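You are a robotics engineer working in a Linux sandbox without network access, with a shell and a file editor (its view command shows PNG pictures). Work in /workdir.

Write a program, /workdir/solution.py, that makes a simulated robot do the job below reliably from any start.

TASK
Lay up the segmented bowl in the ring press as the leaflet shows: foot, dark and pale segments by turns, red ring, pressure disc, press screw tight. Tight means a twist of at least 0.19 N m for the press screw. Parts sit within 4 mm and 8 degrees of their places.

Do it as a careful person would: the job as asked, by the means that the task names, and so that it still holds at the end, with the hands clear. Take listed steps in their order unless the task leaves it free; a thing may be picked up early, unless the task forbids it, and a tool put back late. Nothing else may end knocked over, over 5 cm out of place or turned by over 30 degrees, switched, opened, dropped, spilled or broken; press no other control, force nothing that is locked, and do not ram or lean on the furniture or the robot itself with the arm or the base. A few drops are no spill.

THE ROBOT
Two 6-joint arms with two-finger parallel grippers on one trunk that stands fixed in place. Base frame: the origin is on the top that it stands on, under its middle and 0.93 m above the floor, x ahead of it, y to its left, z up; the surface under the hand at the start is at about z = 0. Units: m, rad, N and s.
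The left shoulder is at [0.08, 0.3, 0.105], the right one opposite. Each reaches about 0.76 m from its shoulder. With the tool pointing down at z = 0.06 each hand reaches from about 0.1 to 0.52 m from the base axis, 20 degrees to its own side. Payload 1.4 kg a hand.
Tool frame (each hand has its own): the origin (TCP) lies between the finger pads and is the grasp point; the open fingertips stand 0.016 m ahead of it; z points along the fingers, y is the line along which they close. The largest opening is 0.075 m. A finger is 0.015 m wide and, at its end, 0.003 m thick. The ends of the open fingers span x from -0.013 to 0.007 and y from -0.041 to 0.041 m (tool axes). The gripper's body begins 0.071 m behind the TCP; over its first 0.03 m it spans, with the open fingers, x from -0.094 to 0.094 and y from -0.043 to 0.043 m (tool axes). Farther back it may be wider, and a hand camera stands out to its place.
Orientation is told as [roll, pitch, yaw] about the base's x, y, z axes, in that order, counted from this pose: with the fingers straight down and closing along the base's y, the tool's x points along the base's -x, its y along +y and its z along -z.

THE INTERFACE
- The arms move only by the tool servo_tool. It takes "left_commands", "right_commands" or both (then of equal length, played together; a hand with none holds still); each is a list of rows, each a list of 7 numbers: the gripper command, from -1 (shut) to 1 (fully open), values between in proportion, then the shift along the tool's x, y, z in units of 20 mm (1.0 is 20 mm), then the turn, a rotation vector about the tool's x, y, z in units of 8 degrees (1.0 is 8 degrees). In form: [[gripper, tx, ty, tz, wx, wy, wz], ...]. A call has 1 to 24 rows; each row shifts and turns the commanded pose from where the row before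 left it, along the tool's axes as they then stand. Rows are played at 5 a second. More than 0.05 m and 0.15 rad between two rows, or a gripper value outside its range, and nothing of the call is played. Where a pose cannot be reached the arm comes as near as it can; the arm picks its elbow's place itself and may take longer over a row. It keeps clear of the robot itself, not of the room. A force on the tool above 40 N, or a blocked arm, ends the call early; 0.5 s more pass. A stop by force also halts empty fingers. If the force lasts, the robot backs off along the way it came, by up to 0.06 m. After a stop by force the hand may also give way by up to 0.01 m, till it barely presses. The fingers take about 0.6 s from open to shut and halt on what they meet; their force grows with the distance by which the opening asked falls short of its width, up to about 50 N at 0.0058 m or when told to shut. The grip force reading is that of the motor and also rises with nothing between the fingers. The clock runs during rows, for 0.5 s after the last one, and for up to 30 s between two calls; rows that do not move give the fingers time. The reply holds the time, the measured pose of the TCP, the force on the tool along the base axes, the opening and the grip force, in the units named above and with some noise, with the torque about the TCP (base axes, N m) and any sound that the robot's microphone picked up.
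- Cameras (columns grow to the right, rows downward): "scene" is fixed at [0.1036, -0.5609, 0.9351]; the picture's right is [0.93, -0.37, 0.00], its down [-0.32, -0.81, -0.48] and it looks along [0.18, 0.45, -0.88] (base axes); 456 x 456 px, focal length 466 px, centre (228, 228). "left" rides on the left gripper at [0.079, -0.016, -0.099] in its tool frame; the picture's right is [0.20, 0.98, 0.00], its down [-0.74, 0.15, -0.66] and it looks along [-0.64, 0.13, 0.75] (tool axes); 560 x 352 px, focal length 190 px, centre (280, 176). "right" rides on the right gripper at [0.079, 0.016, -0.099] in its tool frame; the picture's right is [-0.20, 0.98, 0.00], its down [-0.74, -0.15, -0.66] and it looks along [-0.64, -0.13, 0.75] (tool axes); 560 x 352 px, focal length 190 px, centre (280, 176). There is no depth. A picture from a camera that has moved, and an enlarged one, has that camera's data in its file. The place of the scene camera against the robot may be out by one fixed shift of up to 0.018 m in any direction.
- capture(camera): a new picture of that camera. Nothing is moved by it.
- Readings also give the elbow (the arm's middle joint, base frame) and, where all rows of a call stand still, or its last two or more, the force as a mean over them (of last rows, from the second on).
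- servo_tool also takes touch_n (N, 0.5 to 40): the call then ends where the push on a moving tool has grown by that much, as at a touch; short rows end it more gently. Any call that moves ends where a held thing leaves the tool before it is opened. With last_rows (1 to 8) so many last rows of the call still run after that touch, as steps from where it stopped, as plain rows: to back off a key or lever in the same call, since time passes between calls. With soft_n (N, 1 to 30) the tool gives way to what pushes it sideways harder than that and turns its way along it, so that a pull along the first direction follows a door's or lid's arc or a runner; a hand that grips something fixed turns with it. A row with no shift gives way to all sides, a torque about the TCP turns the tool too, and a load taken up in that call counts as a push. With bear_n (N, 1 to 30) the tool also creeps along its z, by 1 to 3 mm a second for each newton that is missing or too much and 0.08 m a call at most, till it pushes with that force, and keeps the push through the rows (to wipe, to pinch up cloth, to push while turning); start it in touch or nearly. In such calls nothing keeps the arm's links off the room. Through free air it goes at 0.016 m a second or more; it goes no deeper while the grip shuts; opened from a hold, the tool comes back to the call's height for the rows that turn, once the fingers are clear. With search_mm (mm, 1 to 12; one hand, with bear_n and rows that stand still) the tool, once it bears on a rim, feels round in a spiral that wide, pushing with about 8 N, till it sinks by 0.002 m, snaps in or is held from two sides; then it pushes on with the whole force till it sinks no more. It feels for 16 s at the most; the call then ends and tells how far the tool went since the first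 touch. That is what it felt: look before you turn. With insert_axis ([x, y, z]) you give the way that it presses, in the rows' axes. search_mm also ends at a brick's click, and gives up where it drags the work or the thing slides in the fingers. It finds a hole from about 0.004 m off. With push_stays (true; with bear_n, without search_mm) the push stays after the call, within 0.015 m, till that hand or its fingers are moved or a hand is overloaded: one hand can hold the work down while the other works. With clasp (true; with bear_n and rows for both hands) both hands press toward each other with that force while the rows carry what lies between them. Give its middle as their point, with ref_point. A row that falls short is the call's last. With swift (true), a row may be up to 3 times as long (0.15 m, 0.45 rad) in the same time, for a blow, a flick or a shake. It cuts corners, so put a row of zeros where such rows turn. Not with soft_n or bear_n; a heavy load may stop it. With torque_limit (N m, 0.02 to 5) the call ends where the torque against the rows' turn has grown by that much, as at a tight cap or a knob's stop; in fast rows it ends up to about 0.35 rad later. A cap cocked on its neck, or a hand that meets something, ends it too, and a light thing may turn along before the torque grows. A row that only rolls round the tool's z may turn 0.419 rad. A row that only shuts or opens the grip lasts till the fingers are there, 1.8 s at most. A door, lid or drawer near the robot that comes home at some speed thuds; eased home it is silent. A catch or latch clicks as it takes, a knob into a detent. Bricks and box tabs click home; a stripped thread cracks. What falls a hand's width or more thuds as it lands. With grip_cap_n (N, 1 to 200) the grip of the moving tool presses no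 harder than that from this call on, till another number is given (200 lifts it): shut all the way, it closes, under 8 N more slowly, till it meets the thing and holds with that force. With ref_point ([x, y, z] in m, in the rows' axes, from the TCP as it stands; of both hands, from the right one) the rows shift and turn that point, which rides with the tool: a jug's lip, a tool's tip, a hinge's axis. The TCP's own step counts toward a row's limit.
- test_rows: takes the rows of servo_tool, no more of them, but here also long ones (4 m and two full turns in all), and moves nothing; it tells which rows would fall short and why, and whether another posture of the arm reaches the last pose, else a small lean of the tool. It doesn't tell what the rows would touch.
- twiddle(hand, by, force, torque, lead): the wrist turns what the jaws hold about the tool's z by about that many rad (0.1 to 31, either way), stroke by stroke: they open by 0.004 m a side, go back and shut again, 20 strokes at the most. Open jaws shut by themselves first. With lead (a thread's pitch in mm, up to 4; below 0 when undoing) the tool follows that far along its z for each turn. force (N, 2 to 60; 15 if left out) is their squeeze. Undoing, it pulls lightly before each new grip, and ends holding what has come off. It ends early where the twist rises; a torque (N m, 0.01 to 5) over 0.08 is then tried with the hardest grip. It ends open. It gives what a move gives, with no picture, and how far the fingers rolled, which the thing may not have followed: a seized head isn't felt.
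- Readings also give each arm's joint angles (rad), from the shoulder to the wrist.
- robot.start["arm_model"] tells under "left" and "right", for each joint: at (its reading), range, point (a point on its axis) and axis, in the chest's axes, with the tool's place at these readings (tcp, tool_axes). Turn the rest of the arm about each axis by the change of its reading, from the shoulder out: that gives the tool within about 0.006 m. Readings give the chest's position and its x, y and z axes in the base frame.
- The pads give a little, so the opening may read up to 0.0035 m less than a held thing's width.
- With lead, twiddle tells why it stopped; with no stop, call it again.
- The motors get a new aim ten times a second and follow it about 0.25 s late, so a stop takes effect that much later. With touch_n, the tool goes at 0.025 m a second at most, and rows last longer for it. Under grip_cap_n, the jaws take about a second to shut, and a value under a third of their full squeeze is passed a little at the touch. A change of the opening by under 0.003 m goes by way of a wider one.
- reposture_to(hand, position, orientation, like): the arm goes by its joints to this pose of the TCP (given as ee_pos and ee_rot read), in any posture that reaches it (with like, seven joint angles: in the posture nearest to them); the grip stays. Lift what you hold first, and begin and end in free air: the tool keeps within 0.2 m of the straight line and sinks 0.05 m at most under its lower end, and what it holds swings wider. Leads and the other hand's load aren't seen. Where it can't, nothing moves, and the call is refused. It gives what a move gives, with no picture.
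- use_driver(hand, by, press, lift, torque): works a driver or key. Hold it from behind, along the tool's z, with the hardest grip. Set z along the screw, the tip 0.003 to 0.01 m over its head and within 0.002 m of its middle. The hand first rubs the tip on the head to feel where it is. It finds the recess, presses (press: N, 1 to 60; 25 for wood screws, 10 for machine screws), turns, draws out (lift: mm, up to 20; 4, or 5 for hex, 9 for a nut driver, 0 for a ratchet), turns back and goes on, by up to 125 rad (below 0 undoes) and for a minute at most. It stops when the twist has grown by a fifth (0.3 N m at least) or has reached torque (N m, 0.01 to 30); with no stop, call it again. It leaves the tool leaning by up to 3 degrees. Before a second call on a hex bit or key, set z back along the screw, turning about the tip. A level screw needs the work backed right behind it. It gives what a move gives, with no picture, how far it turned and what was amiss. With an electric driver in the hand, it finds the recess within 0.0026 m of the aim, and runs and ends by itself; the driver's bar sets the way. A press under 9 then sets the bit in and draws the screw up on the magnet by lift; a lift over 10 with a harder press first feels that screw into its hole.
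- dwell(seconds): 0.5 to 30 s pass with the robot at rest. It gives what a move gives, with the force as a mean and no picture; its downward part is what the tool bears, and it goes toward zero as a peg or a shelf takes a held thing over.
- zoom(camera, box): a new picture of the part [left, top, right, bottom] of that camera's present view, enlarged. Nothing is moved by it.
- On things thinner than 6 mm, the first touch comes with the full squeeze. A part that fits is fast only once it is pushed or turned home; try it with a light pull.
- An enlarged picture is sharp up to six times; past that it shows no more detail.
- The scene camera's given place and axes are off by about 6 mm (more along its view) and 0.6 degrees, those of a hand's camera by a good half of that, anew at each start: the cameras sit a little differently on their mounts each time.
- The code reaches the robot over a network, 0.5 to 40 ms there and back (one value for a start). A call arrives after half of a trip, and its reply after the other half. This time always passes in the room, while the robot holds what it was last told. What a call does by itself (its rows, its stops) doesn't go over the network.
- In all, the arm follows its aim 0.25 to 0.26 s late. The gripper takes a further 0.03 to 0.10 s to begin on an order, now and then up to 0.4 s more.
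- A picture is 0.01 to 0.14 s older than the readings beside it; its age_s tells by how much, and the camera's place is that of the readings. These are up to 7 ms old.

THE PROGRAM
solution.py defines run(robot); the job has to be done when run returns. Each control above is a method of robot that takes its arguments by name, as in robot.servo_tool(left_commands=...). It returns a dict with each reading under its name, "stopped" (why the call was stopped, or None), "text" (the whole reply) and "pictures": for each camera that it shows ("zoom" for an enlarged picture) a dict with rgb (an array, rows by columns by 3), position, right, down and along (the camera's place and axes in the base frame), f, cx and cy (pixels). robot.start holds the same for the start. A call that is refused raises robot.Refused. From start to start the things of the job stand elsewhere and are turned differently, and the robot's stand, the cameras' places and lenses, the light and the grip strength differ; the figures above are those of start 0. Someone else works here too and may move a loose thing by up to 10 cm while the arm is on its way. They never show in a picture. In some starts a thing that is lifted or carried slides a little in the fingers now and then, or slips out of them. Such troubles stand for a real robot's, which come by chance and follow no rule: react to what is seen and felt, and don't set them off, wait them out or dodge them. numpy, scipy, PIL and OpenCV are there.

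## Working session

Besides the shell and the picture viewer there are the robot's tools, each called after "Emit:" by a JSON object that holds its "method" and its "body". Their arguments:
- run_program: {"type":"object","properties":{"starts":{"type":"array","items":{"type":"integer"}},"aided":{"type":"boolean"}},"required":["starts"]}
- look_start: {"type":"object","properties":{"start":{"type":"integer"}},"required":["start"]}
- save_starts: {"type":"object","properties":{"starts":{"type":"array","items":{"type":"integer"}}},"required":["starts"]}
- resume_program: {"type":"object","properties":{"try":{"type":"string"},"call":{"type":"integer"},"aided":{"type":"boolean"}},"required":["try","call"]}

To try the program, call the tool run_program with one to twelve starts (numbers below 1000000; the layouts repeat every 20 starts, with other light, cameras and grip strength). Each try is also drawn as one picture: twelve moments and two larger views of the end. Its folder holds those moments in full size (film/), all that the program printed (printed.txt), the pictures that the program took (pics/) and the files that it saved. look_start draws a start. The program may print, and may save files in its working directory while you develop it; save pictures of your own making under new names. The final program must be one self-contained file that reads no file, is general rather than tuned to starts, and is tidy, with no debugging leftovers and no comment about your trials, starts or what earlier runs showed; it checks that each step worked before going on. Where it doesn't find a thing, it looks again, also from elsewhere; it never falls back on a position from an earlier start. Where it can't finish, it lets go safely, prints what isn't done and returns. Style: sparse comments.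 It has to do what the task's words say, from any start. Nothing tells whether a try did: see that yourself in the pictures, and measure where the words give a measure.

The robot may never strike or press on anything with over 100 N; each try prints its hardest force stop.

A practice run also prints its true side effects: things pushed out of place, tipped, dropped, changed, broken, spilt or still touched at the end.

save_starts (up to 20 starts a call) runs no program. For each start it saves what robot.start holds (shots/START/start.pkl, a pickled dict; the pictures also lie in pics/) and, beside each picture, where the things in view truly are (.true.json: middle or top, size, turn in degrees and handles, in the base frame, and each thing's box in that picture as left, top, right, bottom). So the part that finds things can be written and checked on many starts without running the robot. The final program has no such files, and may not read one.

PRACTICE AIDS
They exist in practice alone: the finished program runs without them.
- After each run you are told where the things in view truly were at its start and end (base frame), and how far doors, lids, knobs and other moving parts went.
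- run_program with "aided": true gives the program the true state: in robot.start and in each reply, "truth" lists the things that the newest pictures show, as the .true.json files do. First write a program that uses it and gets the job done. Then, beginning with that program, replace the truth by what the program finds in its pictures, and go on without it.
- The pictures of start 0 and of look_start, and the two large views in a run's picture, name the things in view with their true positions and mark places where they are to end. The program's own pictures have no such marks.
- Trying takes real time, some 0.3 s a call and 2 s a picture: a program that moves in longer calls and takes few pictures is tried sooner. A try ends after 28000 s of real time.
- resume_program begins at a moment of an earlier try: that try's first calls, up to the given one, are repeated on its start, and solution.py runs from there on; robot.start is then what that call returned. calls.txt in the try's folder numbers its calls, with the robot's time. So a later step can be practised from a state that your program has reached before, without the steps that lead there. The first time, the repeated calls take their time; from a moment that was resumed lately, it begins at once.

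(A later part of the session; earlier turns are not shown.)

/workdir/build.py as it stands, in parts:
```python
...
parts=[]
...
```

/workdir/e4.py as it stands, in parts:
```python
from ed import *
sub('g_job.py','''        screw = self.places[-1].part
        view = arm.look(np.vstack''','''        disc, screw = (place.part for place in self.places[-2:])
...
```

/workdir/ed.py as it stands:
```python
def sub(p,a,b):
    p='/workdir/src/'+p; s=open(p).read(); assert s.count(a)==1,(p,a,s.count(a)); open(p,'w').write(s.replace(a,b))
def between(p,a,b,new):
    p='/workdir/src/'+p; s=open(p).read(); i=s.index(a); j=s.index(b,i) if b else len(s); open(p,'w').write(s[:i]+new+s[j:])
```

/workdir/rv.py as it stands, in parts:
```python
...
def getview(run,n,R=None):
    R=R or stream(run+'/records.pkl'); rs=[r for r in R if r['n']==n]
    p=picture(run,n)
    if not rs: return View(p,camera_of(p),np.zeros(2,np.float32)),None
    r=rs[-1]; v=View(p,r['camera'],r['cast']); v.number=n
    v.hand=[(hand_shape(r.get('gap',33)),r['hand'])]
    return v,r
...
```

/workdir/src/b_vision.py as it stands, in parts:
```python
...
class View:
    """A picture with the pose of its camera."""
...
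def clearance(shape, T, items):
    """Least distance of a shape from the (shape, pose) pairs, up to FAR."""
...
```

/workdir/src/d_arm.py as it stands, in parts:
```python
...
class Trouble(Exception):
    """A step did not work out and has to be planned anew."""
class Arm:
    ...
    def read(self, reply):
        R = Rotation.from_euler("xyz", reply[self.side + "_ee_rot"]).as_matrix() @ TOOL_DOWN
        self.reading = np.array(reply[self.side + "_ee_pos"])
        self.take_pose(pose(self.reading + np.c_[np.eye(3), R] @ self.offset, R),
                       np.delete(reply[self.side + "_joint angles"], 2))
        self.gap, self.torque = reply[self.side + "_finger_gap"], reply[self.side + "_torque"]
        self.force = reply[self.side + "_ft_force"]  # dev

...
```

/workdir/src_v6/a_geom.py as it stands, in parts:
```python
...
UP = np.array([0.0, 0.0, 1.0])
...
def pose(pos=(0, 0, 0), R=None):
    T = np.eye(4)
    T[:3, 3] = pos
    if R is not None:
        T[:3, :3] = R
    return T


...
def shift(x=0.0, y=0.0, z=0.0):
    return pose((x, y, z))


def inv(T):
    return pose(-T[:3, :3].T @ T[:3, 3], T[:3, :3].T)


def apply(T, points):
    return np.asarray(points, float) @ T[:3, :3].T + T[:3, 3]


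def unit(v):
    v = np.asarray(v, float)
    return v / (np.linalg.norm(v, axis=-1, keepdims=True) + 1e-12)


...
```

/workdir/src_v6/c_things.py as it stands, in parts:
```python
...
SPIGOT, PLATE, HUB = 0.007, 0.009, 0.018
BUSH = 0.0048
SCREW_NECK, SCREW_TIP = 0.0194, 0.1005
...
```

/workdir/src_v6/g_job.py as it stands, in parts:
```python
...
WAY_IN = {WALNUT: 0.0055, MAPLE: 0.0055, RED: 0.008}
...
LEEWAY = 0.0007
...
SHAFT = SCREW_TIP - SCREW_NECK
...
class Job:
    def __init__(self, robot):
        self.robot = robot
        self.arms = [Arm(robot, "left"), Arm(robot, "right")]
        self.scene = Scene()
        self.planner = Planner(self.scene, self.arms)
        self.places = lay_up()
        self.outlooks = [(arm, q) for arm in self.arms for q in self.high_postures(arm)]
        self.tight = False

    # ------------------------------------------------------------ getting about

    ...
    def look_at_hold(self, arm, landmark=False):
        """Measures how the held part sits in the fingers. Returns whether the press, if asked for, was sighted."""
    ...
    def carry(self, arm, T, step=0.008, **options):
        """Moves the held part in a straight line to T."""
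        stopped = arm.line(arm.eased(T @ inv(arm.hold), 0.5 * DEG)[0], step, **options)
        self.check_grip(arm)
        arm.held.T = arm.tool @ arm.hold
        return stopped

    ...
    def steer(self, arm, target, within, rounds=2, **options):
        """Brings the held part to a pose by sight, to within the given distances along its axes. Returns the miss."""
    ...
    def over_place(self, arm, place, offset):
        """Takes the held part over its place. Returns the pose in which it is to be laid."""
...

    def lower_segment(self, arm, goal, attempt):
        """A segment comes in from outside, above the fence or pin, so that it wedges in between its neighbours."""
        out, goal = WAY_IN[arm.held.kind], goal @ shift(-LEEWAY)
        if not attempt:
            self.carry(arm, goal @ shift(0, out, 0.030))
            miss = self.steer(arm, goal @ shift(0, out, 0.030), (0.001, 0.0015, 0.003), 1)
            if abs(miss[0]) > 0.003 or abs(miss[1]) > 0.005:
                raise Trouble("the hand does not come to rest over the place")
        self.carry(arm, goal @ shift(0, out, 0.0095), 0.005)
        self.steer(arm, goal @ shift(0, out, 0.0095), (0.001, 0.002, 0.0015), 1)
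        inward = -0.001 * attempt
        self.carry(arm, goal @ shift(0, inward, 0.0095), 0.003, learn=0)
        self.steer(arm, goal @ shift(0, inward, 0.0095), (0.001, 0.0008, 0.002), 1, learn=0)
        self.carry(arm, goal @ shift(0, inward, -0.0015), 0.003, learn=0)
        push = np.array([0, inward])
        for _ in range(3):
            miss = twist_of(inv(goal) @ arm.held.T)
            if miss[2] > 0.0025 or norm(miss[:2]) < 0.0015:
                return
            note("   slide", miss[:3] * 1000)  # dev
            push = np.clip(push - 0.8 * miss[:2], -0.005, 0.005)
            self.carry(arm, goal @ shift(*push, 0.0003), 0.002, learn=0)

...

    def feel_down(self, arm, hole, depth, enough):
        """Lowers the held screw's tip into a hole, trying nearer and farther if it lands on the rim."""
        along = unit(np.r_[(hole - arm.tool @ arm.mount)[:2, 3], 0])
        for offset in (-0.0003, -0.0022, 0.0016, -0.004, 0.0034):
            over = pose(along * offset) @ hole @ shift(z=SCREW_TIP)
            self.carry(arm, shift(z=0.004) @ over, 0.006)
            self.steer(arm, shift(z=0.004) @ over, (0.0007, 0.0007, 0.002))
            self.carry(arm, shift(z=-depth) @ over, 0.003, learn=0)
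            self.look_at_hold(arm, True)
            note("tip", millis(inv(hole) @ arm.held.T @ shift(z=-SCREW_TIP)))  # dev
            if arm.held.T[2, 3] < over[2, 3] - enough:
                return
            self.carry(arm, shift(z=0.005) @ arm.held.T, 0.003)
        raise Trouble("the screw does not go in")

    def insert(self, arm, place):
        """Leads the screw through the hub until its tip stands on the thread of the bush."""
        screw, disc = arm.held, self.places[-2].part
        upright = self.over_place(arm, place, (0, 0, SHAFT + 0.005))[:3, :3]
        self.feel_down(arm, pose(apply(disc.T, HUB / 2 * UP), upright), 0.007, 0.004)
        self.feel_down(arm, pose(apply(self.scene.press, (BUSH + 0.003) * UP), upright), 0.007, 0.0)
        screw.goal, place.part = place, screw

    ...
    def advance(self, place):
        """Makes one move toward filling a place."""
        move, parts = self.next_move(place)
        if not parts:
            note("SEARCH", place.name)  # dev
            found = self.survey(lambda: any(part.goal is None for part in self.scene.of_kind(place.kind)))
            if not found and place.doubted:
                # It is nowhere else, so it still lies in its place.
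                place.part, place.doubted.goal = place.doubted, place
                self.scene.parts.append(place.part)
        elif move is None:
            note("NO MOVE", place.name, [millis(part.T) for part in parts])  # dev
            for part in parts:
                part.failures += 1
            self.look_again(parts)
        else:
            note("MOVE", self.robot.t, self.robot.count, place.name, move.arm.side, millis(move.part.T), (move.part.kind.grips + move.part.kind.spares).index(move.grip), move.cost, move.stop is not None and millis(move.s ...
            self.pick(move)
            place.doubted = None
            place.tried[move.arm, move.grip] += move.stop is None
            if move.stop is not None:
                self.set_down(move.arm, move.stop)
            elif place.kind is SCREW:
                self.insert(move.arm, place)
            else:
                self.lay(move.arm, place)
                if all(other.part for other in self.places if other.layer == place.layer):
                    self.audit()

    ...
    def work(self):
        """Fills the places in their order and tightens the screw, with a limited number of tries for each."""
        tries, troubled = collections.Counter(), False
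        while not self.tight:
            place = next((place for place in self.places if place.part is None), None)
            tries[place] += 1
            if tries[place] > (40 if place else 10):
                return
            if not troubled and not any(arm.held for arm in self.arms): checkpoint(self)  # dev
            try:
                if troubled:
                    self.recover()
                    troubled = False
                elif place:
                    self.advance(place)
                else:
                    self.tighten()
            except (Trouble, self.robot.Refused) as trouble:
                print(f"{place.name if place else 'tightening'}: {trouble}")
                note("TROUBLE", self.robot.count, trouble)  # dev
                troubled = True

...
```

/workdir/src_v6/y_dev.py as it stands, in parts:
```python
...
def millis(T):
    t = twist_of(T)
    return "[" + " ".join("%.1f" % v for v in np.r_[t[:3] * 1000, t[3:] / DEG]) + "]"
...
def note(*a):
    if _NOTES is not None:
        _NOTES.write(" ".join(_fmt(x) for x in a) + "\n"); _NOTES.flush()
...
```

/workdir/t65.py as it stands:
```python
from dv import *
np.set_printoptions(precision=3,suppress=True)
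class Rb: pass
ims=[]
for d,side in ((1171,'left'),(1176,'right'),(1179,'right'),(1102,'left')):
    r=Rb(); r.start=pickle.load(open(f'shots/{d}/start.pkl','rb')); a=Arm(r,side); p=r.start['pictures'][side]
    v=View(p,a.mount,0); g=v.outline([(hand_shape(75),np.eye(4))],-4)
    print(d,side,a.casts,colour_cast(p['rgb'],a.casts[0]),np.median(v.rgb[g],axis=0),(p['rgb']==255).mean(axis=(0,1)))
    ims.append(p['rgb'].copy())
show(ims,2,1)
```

View /workdir/v/a.png

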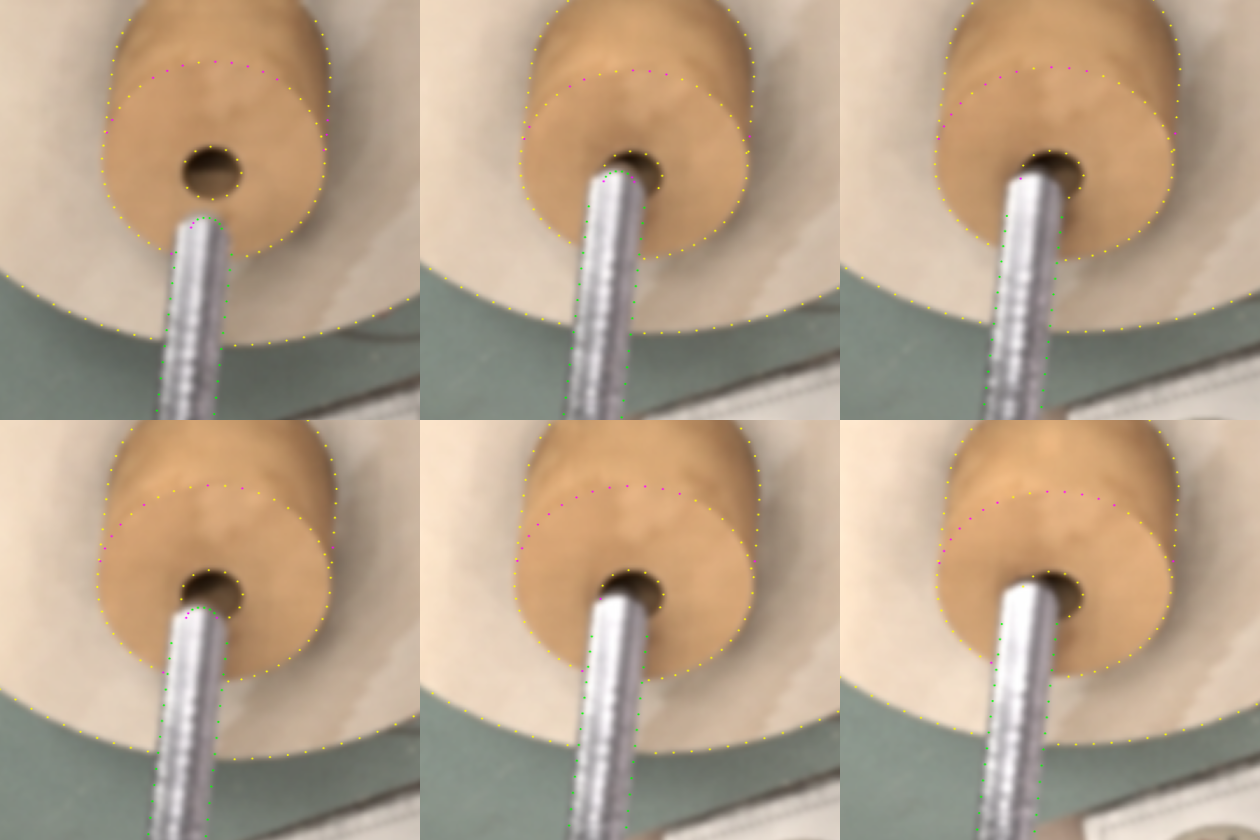

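```bash
cd /workdir; cat > e3.py <<'EOF'
from ed import *
between('g_job.py','    def feel_down(self','        screw.goal, place.part = place, screw','''    def feel_down(self, arm, hole, upright, enough):
        """Lowers the held screw's tip into the hole at `hole()`, trying nearer and farther if it lands on the rim."""
        def over(height):
            return pose(hole() + along * offset + UP * (height + SCREW_TIP), upright)

        along = unit(np.r_[(hole() - (arm.tool @ arm.mount)[:3, 3])[:2], 0])
        for offset in (-0.0003, -0.0022, 0.0016, -0.004, 0.0034):
            self.carry(arm, over(0.006), 0.006)
            for _ in range(2):
                self.steer(arm, over(0.004), (0.0007, 0.0007, 0.002), 1)
            self.carry(arm, over(-0.007), 0.003, learn=0)
            self.look_at_hold(arm, True)
            note("tip", millis(inv(pose(hole(), upright)) @ arm.held.T @ shift(z=-SCREW_TIP)))  # dev
            if arm.held.T[2, 3] < over(-enough)[2, 3]:
                return
            self.carry(arm, shift(z=0.005) @ arm.held.T, 0.003)
        raise Trouble("the screw does not go in")

    def insert(self, arm, place):
        """Leads the screw through the hub until its tip stands on the thread of the bush."""
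        screw, disc = arm.held, self.places[-2].part
        upright = self.over_place(arm, place, (0, 0, SHAFT + 0.005))[:3, :3]
        self.feel_down(arm, lambda: apply(disc.T, HUB / 2 * UP), upright, 0.004)
        self.feel_down(arm, lambda: apply(self.scene.press, (BUSH + 0.003) * UP), upright, 0.0)
''')
between('g_job.py','    def lower_segment(self','        inward = -0.001 * attempt','''    def way_down(self, part, goal):
        """Where a segment, outside its place, comes down with room from its neighbours."""
        laid = [other.item for other in self.scene.parts if other.goal]
        spots = {x: goal @ shift(x, WAY_IN[part.kind], 0.0095) for x in np.linspace(-0.002, 0.002, 11)}
        return spots[max(spots, key=lambda x: min(clearance(part.kind.shape, spots[x], laid), 0.0025) - 0.1 * abs(x))]

    def lower_segment(self, arm, goal, attempt):
        """A segment comes in from outside, above the fence or pin, so that it wedges in between its neighbours."""
        goal = goal @ shift(-LEEWAY)
        outside = self.way_down(arm.held, goal)
        note("way down", millis(inv(goal) @ outside))  # dev
        if not attempt:
            self.carry(arm, outside @ shift(z=0.0205))
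            miss = self.steer(arm, outside @ shift(z=0.0205), (0.001, 0.0015, 0.003), 1)
            if abs(miss[0]) > 0.003 or abs(miss[1]) > 0.005:
                raise Trouble("the hand does not come to rest over the place")
        self.carry(arm, outside, 0.005)
        self.steer(arm, outside, (0.001, 0.002, 0.0015), 1)
''')
sub('g_job.py','''        self.tight = False

''','''        self.tries = collections.Counter()
        self.tight = False

''')
sub('g_job.py','''                self.scene.parts.append(place.part)
''','''                self.scene.parts.append(place.part)
            elif not found:
                self.tries[place] += 6
                raise Trouble("no such part is to be found")
''')
sub('g_job.py','''        tries, troubled = collections.Counter(), False
''','''        troubled = False
''')
sub('g_job.py','''            tries[place] += 1
            if tries[place] >''','''            self.tries[place] += 1
            if self.tries[place] >''')
EOF
python e3.py; python build.py; cat src/y_dev.py | sed -n 10,86p; sed -n 160,290p src/d_arm.py
```

```text
2379 lines
    return str(a)
def note(*a):
    if _NOTES is not None:
        _NOTES.write(" ".join(_fmt(x) for x in a) + "\n"); _NOTES.flush()
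def record(view, scene):
    r = dict(gap=round(abs(view.hand[0][0].hulls[0][0][1]) * 2000), n=getattr(view, "number", 0), camera=view.camera, cast=view.cast, press=scene.press, hand=view.hand and view.hand[0][1],
             parts=[(p.kind.name, p.T, p.seen is view, p.score) for p in scene.parts])
    if _NOTES is not None and _NOTES is not sys.stdout:
        with open("records.pkl", "ab") as f: pickle.dump(r, f)
import sys
class Counting:
    def __init__(self, robot):
        self._r, self.count, self.start, self.Refused, self.t = robot, 0, robot.start, robot.Refused, 0
    def __getattr__(self, name):
        f = getattr(self._r, name)
        def call(**k):
            r = f(**k); self.count += 1; self.t = r.get("t", self.t)
            with open("replies.pkl", "ab") as fh:
                pickle.dump((self.count, name, k, {a: b for a, b in r.items() if a != "pictures"}), fh)
            return r
        return call
RESUME = None
def start_notes(robot):
    global _NOTES
    _NOTES = open("notes.txt", "w")
    return Counting(robot)
class _Pick(pickle.Pickler):
    def persistent_id(self, o):
        if isinstance(o, Kind): return ("kind", o.name)
        if isinstance(o, Grip): return ("grip", next((k.name, (k.grips + k.spares).index(o)) for k in KINDS if o in k.grips + k.spares))
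        if isinstance(o, Counting): return ("robot", 0)
        if isinstance(o, View): return ("view", 0)
        if isinstance(o, type) and o.__name__ in ("Job", "Arm", "Scene", "Planner", "Place", "Part", "Chain"): return ("class", o.__name__)
def checkpoint(job, n=None):
    if _NOTES is None or _NOTES is sys.stdout: return
    note("CHECKPOINT", sum(p.part is not None for p in job.places), "call", job.robot.count, "t", job.robot.t, "cpu", time.process_time())
    with open("check%04d.pkl" % job.robot.count, "wb") as f:
        _Pick(f).dump((job, job.robot.start))
def load_check(path, robot):
    class U(pickle.Unpickler):
        def persistent_load(self, i):
            if i[0] == "kind": return next(k for k in KINDS if k.name == i[1])
            if i[0] == "grip": return next(k.grips + k.spares for k in KINDS if k.name == i[1][0])[i[1][1]]
            if i[0] == "class": return globals()[i[1]]
            return robot if i[0] == "robot" else None
    job, start = U(open(path, "rb")).load()
    robot.start = start
    for a in job.arms:
        if not hasattr(a, "offset"): a.offset, a.offset_sums = np.zeros(6), np.c_[0.05 * np.eye(6), np.zeros(6)]
    for a in job.arms:
        if not hasattr(a, "low"): a.low, a.high = a.chain.low.copy(), a.chain.high.copy(); a.narrow_range()
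    for p in job.places:
        if not hasattr(p, "tried"): p.tried = collections.Counter()
    return job
def restore(robot):
    return load_check(RESUME, robot) if RESUME else None
class Stop(Exception): pass
MODE = None
def dev_run(robot):
    if RESUME:
        job = restore(robot); job.work(); job.finish(); return
    job = Job(robot); job.prepare(); checkpoint(job)
    for p in job.scene.parts: note("PART", p.kind.name, millis(p.T), p.score)
    dry_plan(job)
def dry_plan(job):
    for place in job.places:
        for _ in range(4):
            t = time.process_time(); move, parts = job.next_move(place)
            if move is None:
                note("NO MOVE", place.name, [millis(p.T) for p in parts]); break
            part = move.part
            note("PLAN", place.name, move.arm.side, millis(part.T), (part.kind.grips + part.kind.spares).index(move.grip), move.cost, move.stop is not None and millis(move.stop), time.process_time() - t)
            if move.stop is None:
                part.T, part.goal, place.part = job.goals(place)[0], place, part; break
            part.T = move.stop
            if move.grip.rests:
                y = move.stop[:3, 1]; part.T = pose((*move.stop[:2, 3], 0.0245), rot(UP * math.atan2(-y[0], y[1])))
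        steps = np.array([twist_of(inv(a) @ b) for a, b in zip(poses, poses[1:])])
        return np.c_[np.full(len(steps), self.opening / OPEN * 2 - 1), steps[:, :3] / 0.02, steps[:, 3:] / (8 * DEG)]

    def over(self, T, height):
        """The pose lifted by `height` and eased into reach; near the shoulder, which overhangs, it also moves out."""
        out = np.r_[T[:2, 3] - self.chain.base[:2], 0]
        aside = 1.2 * np.clip(height - 0.02, 0, 0.025) * (norm(out) < 0.16)
        return self.eased(pose(UP * height + unit(out) * aside) @ T, 1.5 * DEG)

    def clears_body(self, T):
        """Whether the robot's own body leaves room, with a little to spare, to bring the tool down to a pose."""
        inward = np.r_[self.chain.base[:2] - T[:2, 3], 0]
        if norm(inward) > 0.22 and norm(T[:2, 3]) > 0.22:
            return True
        way = [self.inverse(self.over(pose(0.004 * unit(inward)) @ T, height)[0]) for height in (0.045, 0.02, 0)]
        if any(q is None for q in way):
            return False
        rows = self.rows([*np.linspace(self.aim, way[0], 8)[1:], *way[1:]])
        text = self.robot.test_rows(**{self.side + "_commands": rows.tolist()})["text"]
        return "other arm" in text or not any(row in text.split("(")[0] for row in "789")

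    def play(self, aims, **options):
        """Sends the joint aims as rows. Returns why the motion was stopped, or None."""
        longest = np.array([2.4, 1.04]) * (3 if options.get("swift") else 1)
        counts = np.ceil(np.linalg.norm(self.rows(aims)[:, 1:].reshape(-1, 2, 3), axis=2) / longest + 1e-9).max(axis=1)
        aims = [q for a, b, count in zip([self.aim, *aims], aims, counts)
                for q in np.linspace(a, b, int(count + (count > 1)) + 1)[1:]]
        for first in range(0, len(aims), 24):
            rows = self.rows(aims[first:first + 24])
            reply = self.robot.servo_tool(**{self.side + "_commands": rows.tolist()}, **options)
            self.read(reply)
            stopped = reply["stopped"] or ("out of reach" if "out of reach" in reply["text"] else None)
            if stopped:
                note("stopped", self.side, stopped[:70], [str(reply[k])[:120] for k in reply if "reach" in k])  # dev
                self.aim, self.sag_known = self.q.copy(), False
                return stopped
            self.aim = aims[first:first + 24][-1]
        return None

    def follow(self, path, learn=0.25 * DEG, **options):
        """Moves through joint positions, aiming past each by what friction holds the joints back."""
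        path = np.array(path)
        steps = np.diff(path, axis=0, prepend=[self.q])
        ahead, aims = np.zeros(6), []
        for q, step in zip(path, steps):
            ahead = np.clip(ahead + step / (0.15 * DEG), -1, 1)
            aims.append(q + FRICTION * ahead)
        stopped = self.play(aims, **options)
        if learn and not stopped:
            self.learn_sag(path[-1] - self.q, learn)
        return stopped

    def learn_sag(self, miss, most):
        """What the joints miss at the end of a free move is allowed for from then on."""
        self.aim = self.aim - (np.clip(0.4 * miss, -most, most) if self.sag_known else 0.8 * miss)
        self.sag_known = True

    def line(self, T, step=0.015, **options):
        """Moves the tool in a straight line, by at most `step` a row."""
        start = self.tool
        way = twist_of(inv(start) @ T)
        count = max(1, math.ceil(max(norm(way[:3]), norm(way[3:]) * 0.15) / step))
        path = [self.inverse(blend(start, T, (i + 1) / count)) for i in range(count)]
        if not self.chain.reaches(path):
            raise Trouble("out of reach")
        return self.follow(path, **options)

    def settle(self, T, within, tries=4):
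        """Corrects the tool's pose until it is within the given distances (along its own axes)."""
        for _ in range(tries):
            miss = twist_of(inv(T) @ self.tool)
            if (abs(miss[:3]) < within).all() and norm(miss[3:]) < 1.0 * DEG:
                return
            self.line(T, 0.004)

    def swing(self, corners, step=0.06):
        """Moves through free air by way of the given joint positions, easing in and out."""
        corners = np.array([self.q, *corners])
        lengths = []
        for a, b in zip(corners, corners[1:]):
            poses = [self.chain.forward(a + (b - a) * s) for s in np.linspace(0, 1, 5)]
            ways = np.array([twist_of(inv(u) @ v) for u, v in zip(poses, poses[1:])])
            lengths.append(4 * (np.linalg.norm(ways.reshape(-1, 2, 3), axis=2) / (step, 4 * step)).max() + 1e-6)
        marks = np.r_[0, np.cumsum(lengths)]
        count = math.ceil(marks[-1]) + 1
        speed = np.r_[0.5, np.ones(max(0, count - 2)), 0.55, 0.2, 0]
        along = np.cumsum(speed) / speed.sum() * marks[-1]
        path = np.array([np.interp(along, marks, joint) for joint in corners.T]).T
        stopped = self.follow(path, 0, swift=True)
        end = path[-1]
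        if not stopped and abs(end - self.q).max() > 1.6 * DEG:
            # Stretched out, the arm rings for a while.
            stopped = self.play([self.aim] * 2)
        if not stopped:
            if end[PITCH] - 2 * DEG > self.q[PITCH] > 80 * DEG:
                # The wrist has come up against its end stop.
                note("END STOP", self.side, self.q[PITCH] / DEG, self.high[PITCH] / DEG)  # dev
                self.high[PITCH], end[PITCH] = min(self.q[PITCH], self.high[PITCH]), self.q[PITCH]
            self.learn_sag(end - self.q, 1.5 * DEG)
        miss = twist_of(inv(self.forward(end)) @ self.tool)
        if stopped or norm(miss[:3]) > 0.025 or norm(miss[3:]) > 7 * DEG:
            self.relax()
            raise Trouble("the part has slipped out" if stopped and "left the tool" in stopped else "the way is blocked")

    def relax(self):
        """Takes back what the aim lies beyond the place where the arm is."""
        self.play(np.linspace(self.aim, self.q, 2 + int(abs(self.aim - self.q).max() / (3 * DEG)))[1:])

    def grip(self, opening):
        self.opening = min(opening, OPEN)
        self.play([self.aim])

    @property
    def has_lost_hold(self):
        return self.gap < self.width - 0.009

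    def let_go(self, opening):
        """Eases off, so that the hand does not spring away, and opens."""
        self.held.T, self.held = self.tool @ self.hold, None
        self.play([self.q + np.clip(self.aim - self.q, -FRICTION, FRICTION)])
        self.grip(opening)
```

```bash
cd /workdir; python - <<'EOF'
from ed import *
sub('y_dev.py','cast=view.cast,','cast=view.cast, exposure=view.exposure,')
s=open('rv.py').read().replace("v=View(p,r['camera'],r['cast'])","v=View(p,r['camera'],r['cast'],r.get('exposure',1.0))"); open('rv.py','w').write(s)
EOF
python build.py; sed -i 's/v=View(p,a.mount,0)/v=View(p,a.mount,a.casts[0],a.exposure)/; s/colour_cast(p\[.rgb.\],a.casts\[0\])/a.exposure,colour_cast(p["rgb"],a.casts[0],a.exposure),[round(float(v.mask(m).mean()),3) for m in (*MATERIALS,"black","mat")]/' t65.py; python t65.py; python t60.py 025_start62 475 | head -3
```

```text
2379 lines
1171 left [array([0.207, 0.109], dtype=float32)] 0.8911880493164063 [0.205 0.107] [0.036, 0.032, 0.02, 0.002, 0.018, 0.071, 0.0, 0.182, 0.266] [75.688 57.927 49.691] [0.018 0.    0.   ]
1176 right [array([-0.02 , -0.024], dtype=float32)] 1.582467768742488 [-0.02  -0.025] [0.011, 0.012, 0.0, 0.054, 0.121, 0.256, 0.006, 0.174, 0.226] [103.324 102.86   98.73 ] [0.118 0.1   0.086]
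1179 right [array([ 0.016, -0.005], dtype=float32)] 0.7124777573805589 [ 0.01  -0.011] [0.01, 0.028, 0.0, 0.055, 0.176, 0.131, 0.0, 0.156, 0.172] [48.489 46.311 44.795] [0. 0. 0.]
1102 left [array([ 0.004, -0.019], dtype=float32)] 0.8955096905048077 [ 0.006 -0.021] [0.058, 0.023, 0.01, 0.002, 0.009, 0.128, 0.011, 0.199, 0.267] [59.458 58.208 58.379] [0. 0. 0.]
475 [ 0. -0.]
   fit 0.69 0.92 228 [ 493. -159.   36.] plate 0.90157753 [221.3 205.8 186.2] hub 0.9976190476190476 [203.7 163.5 120.3] True True
   fit 0.05 0.15 165 [ 416. -664.   35.] plate 3.773705e-07 [129.8 100.5  75.4] hub 1.0 [131.5 102.1  77. ] False True
```

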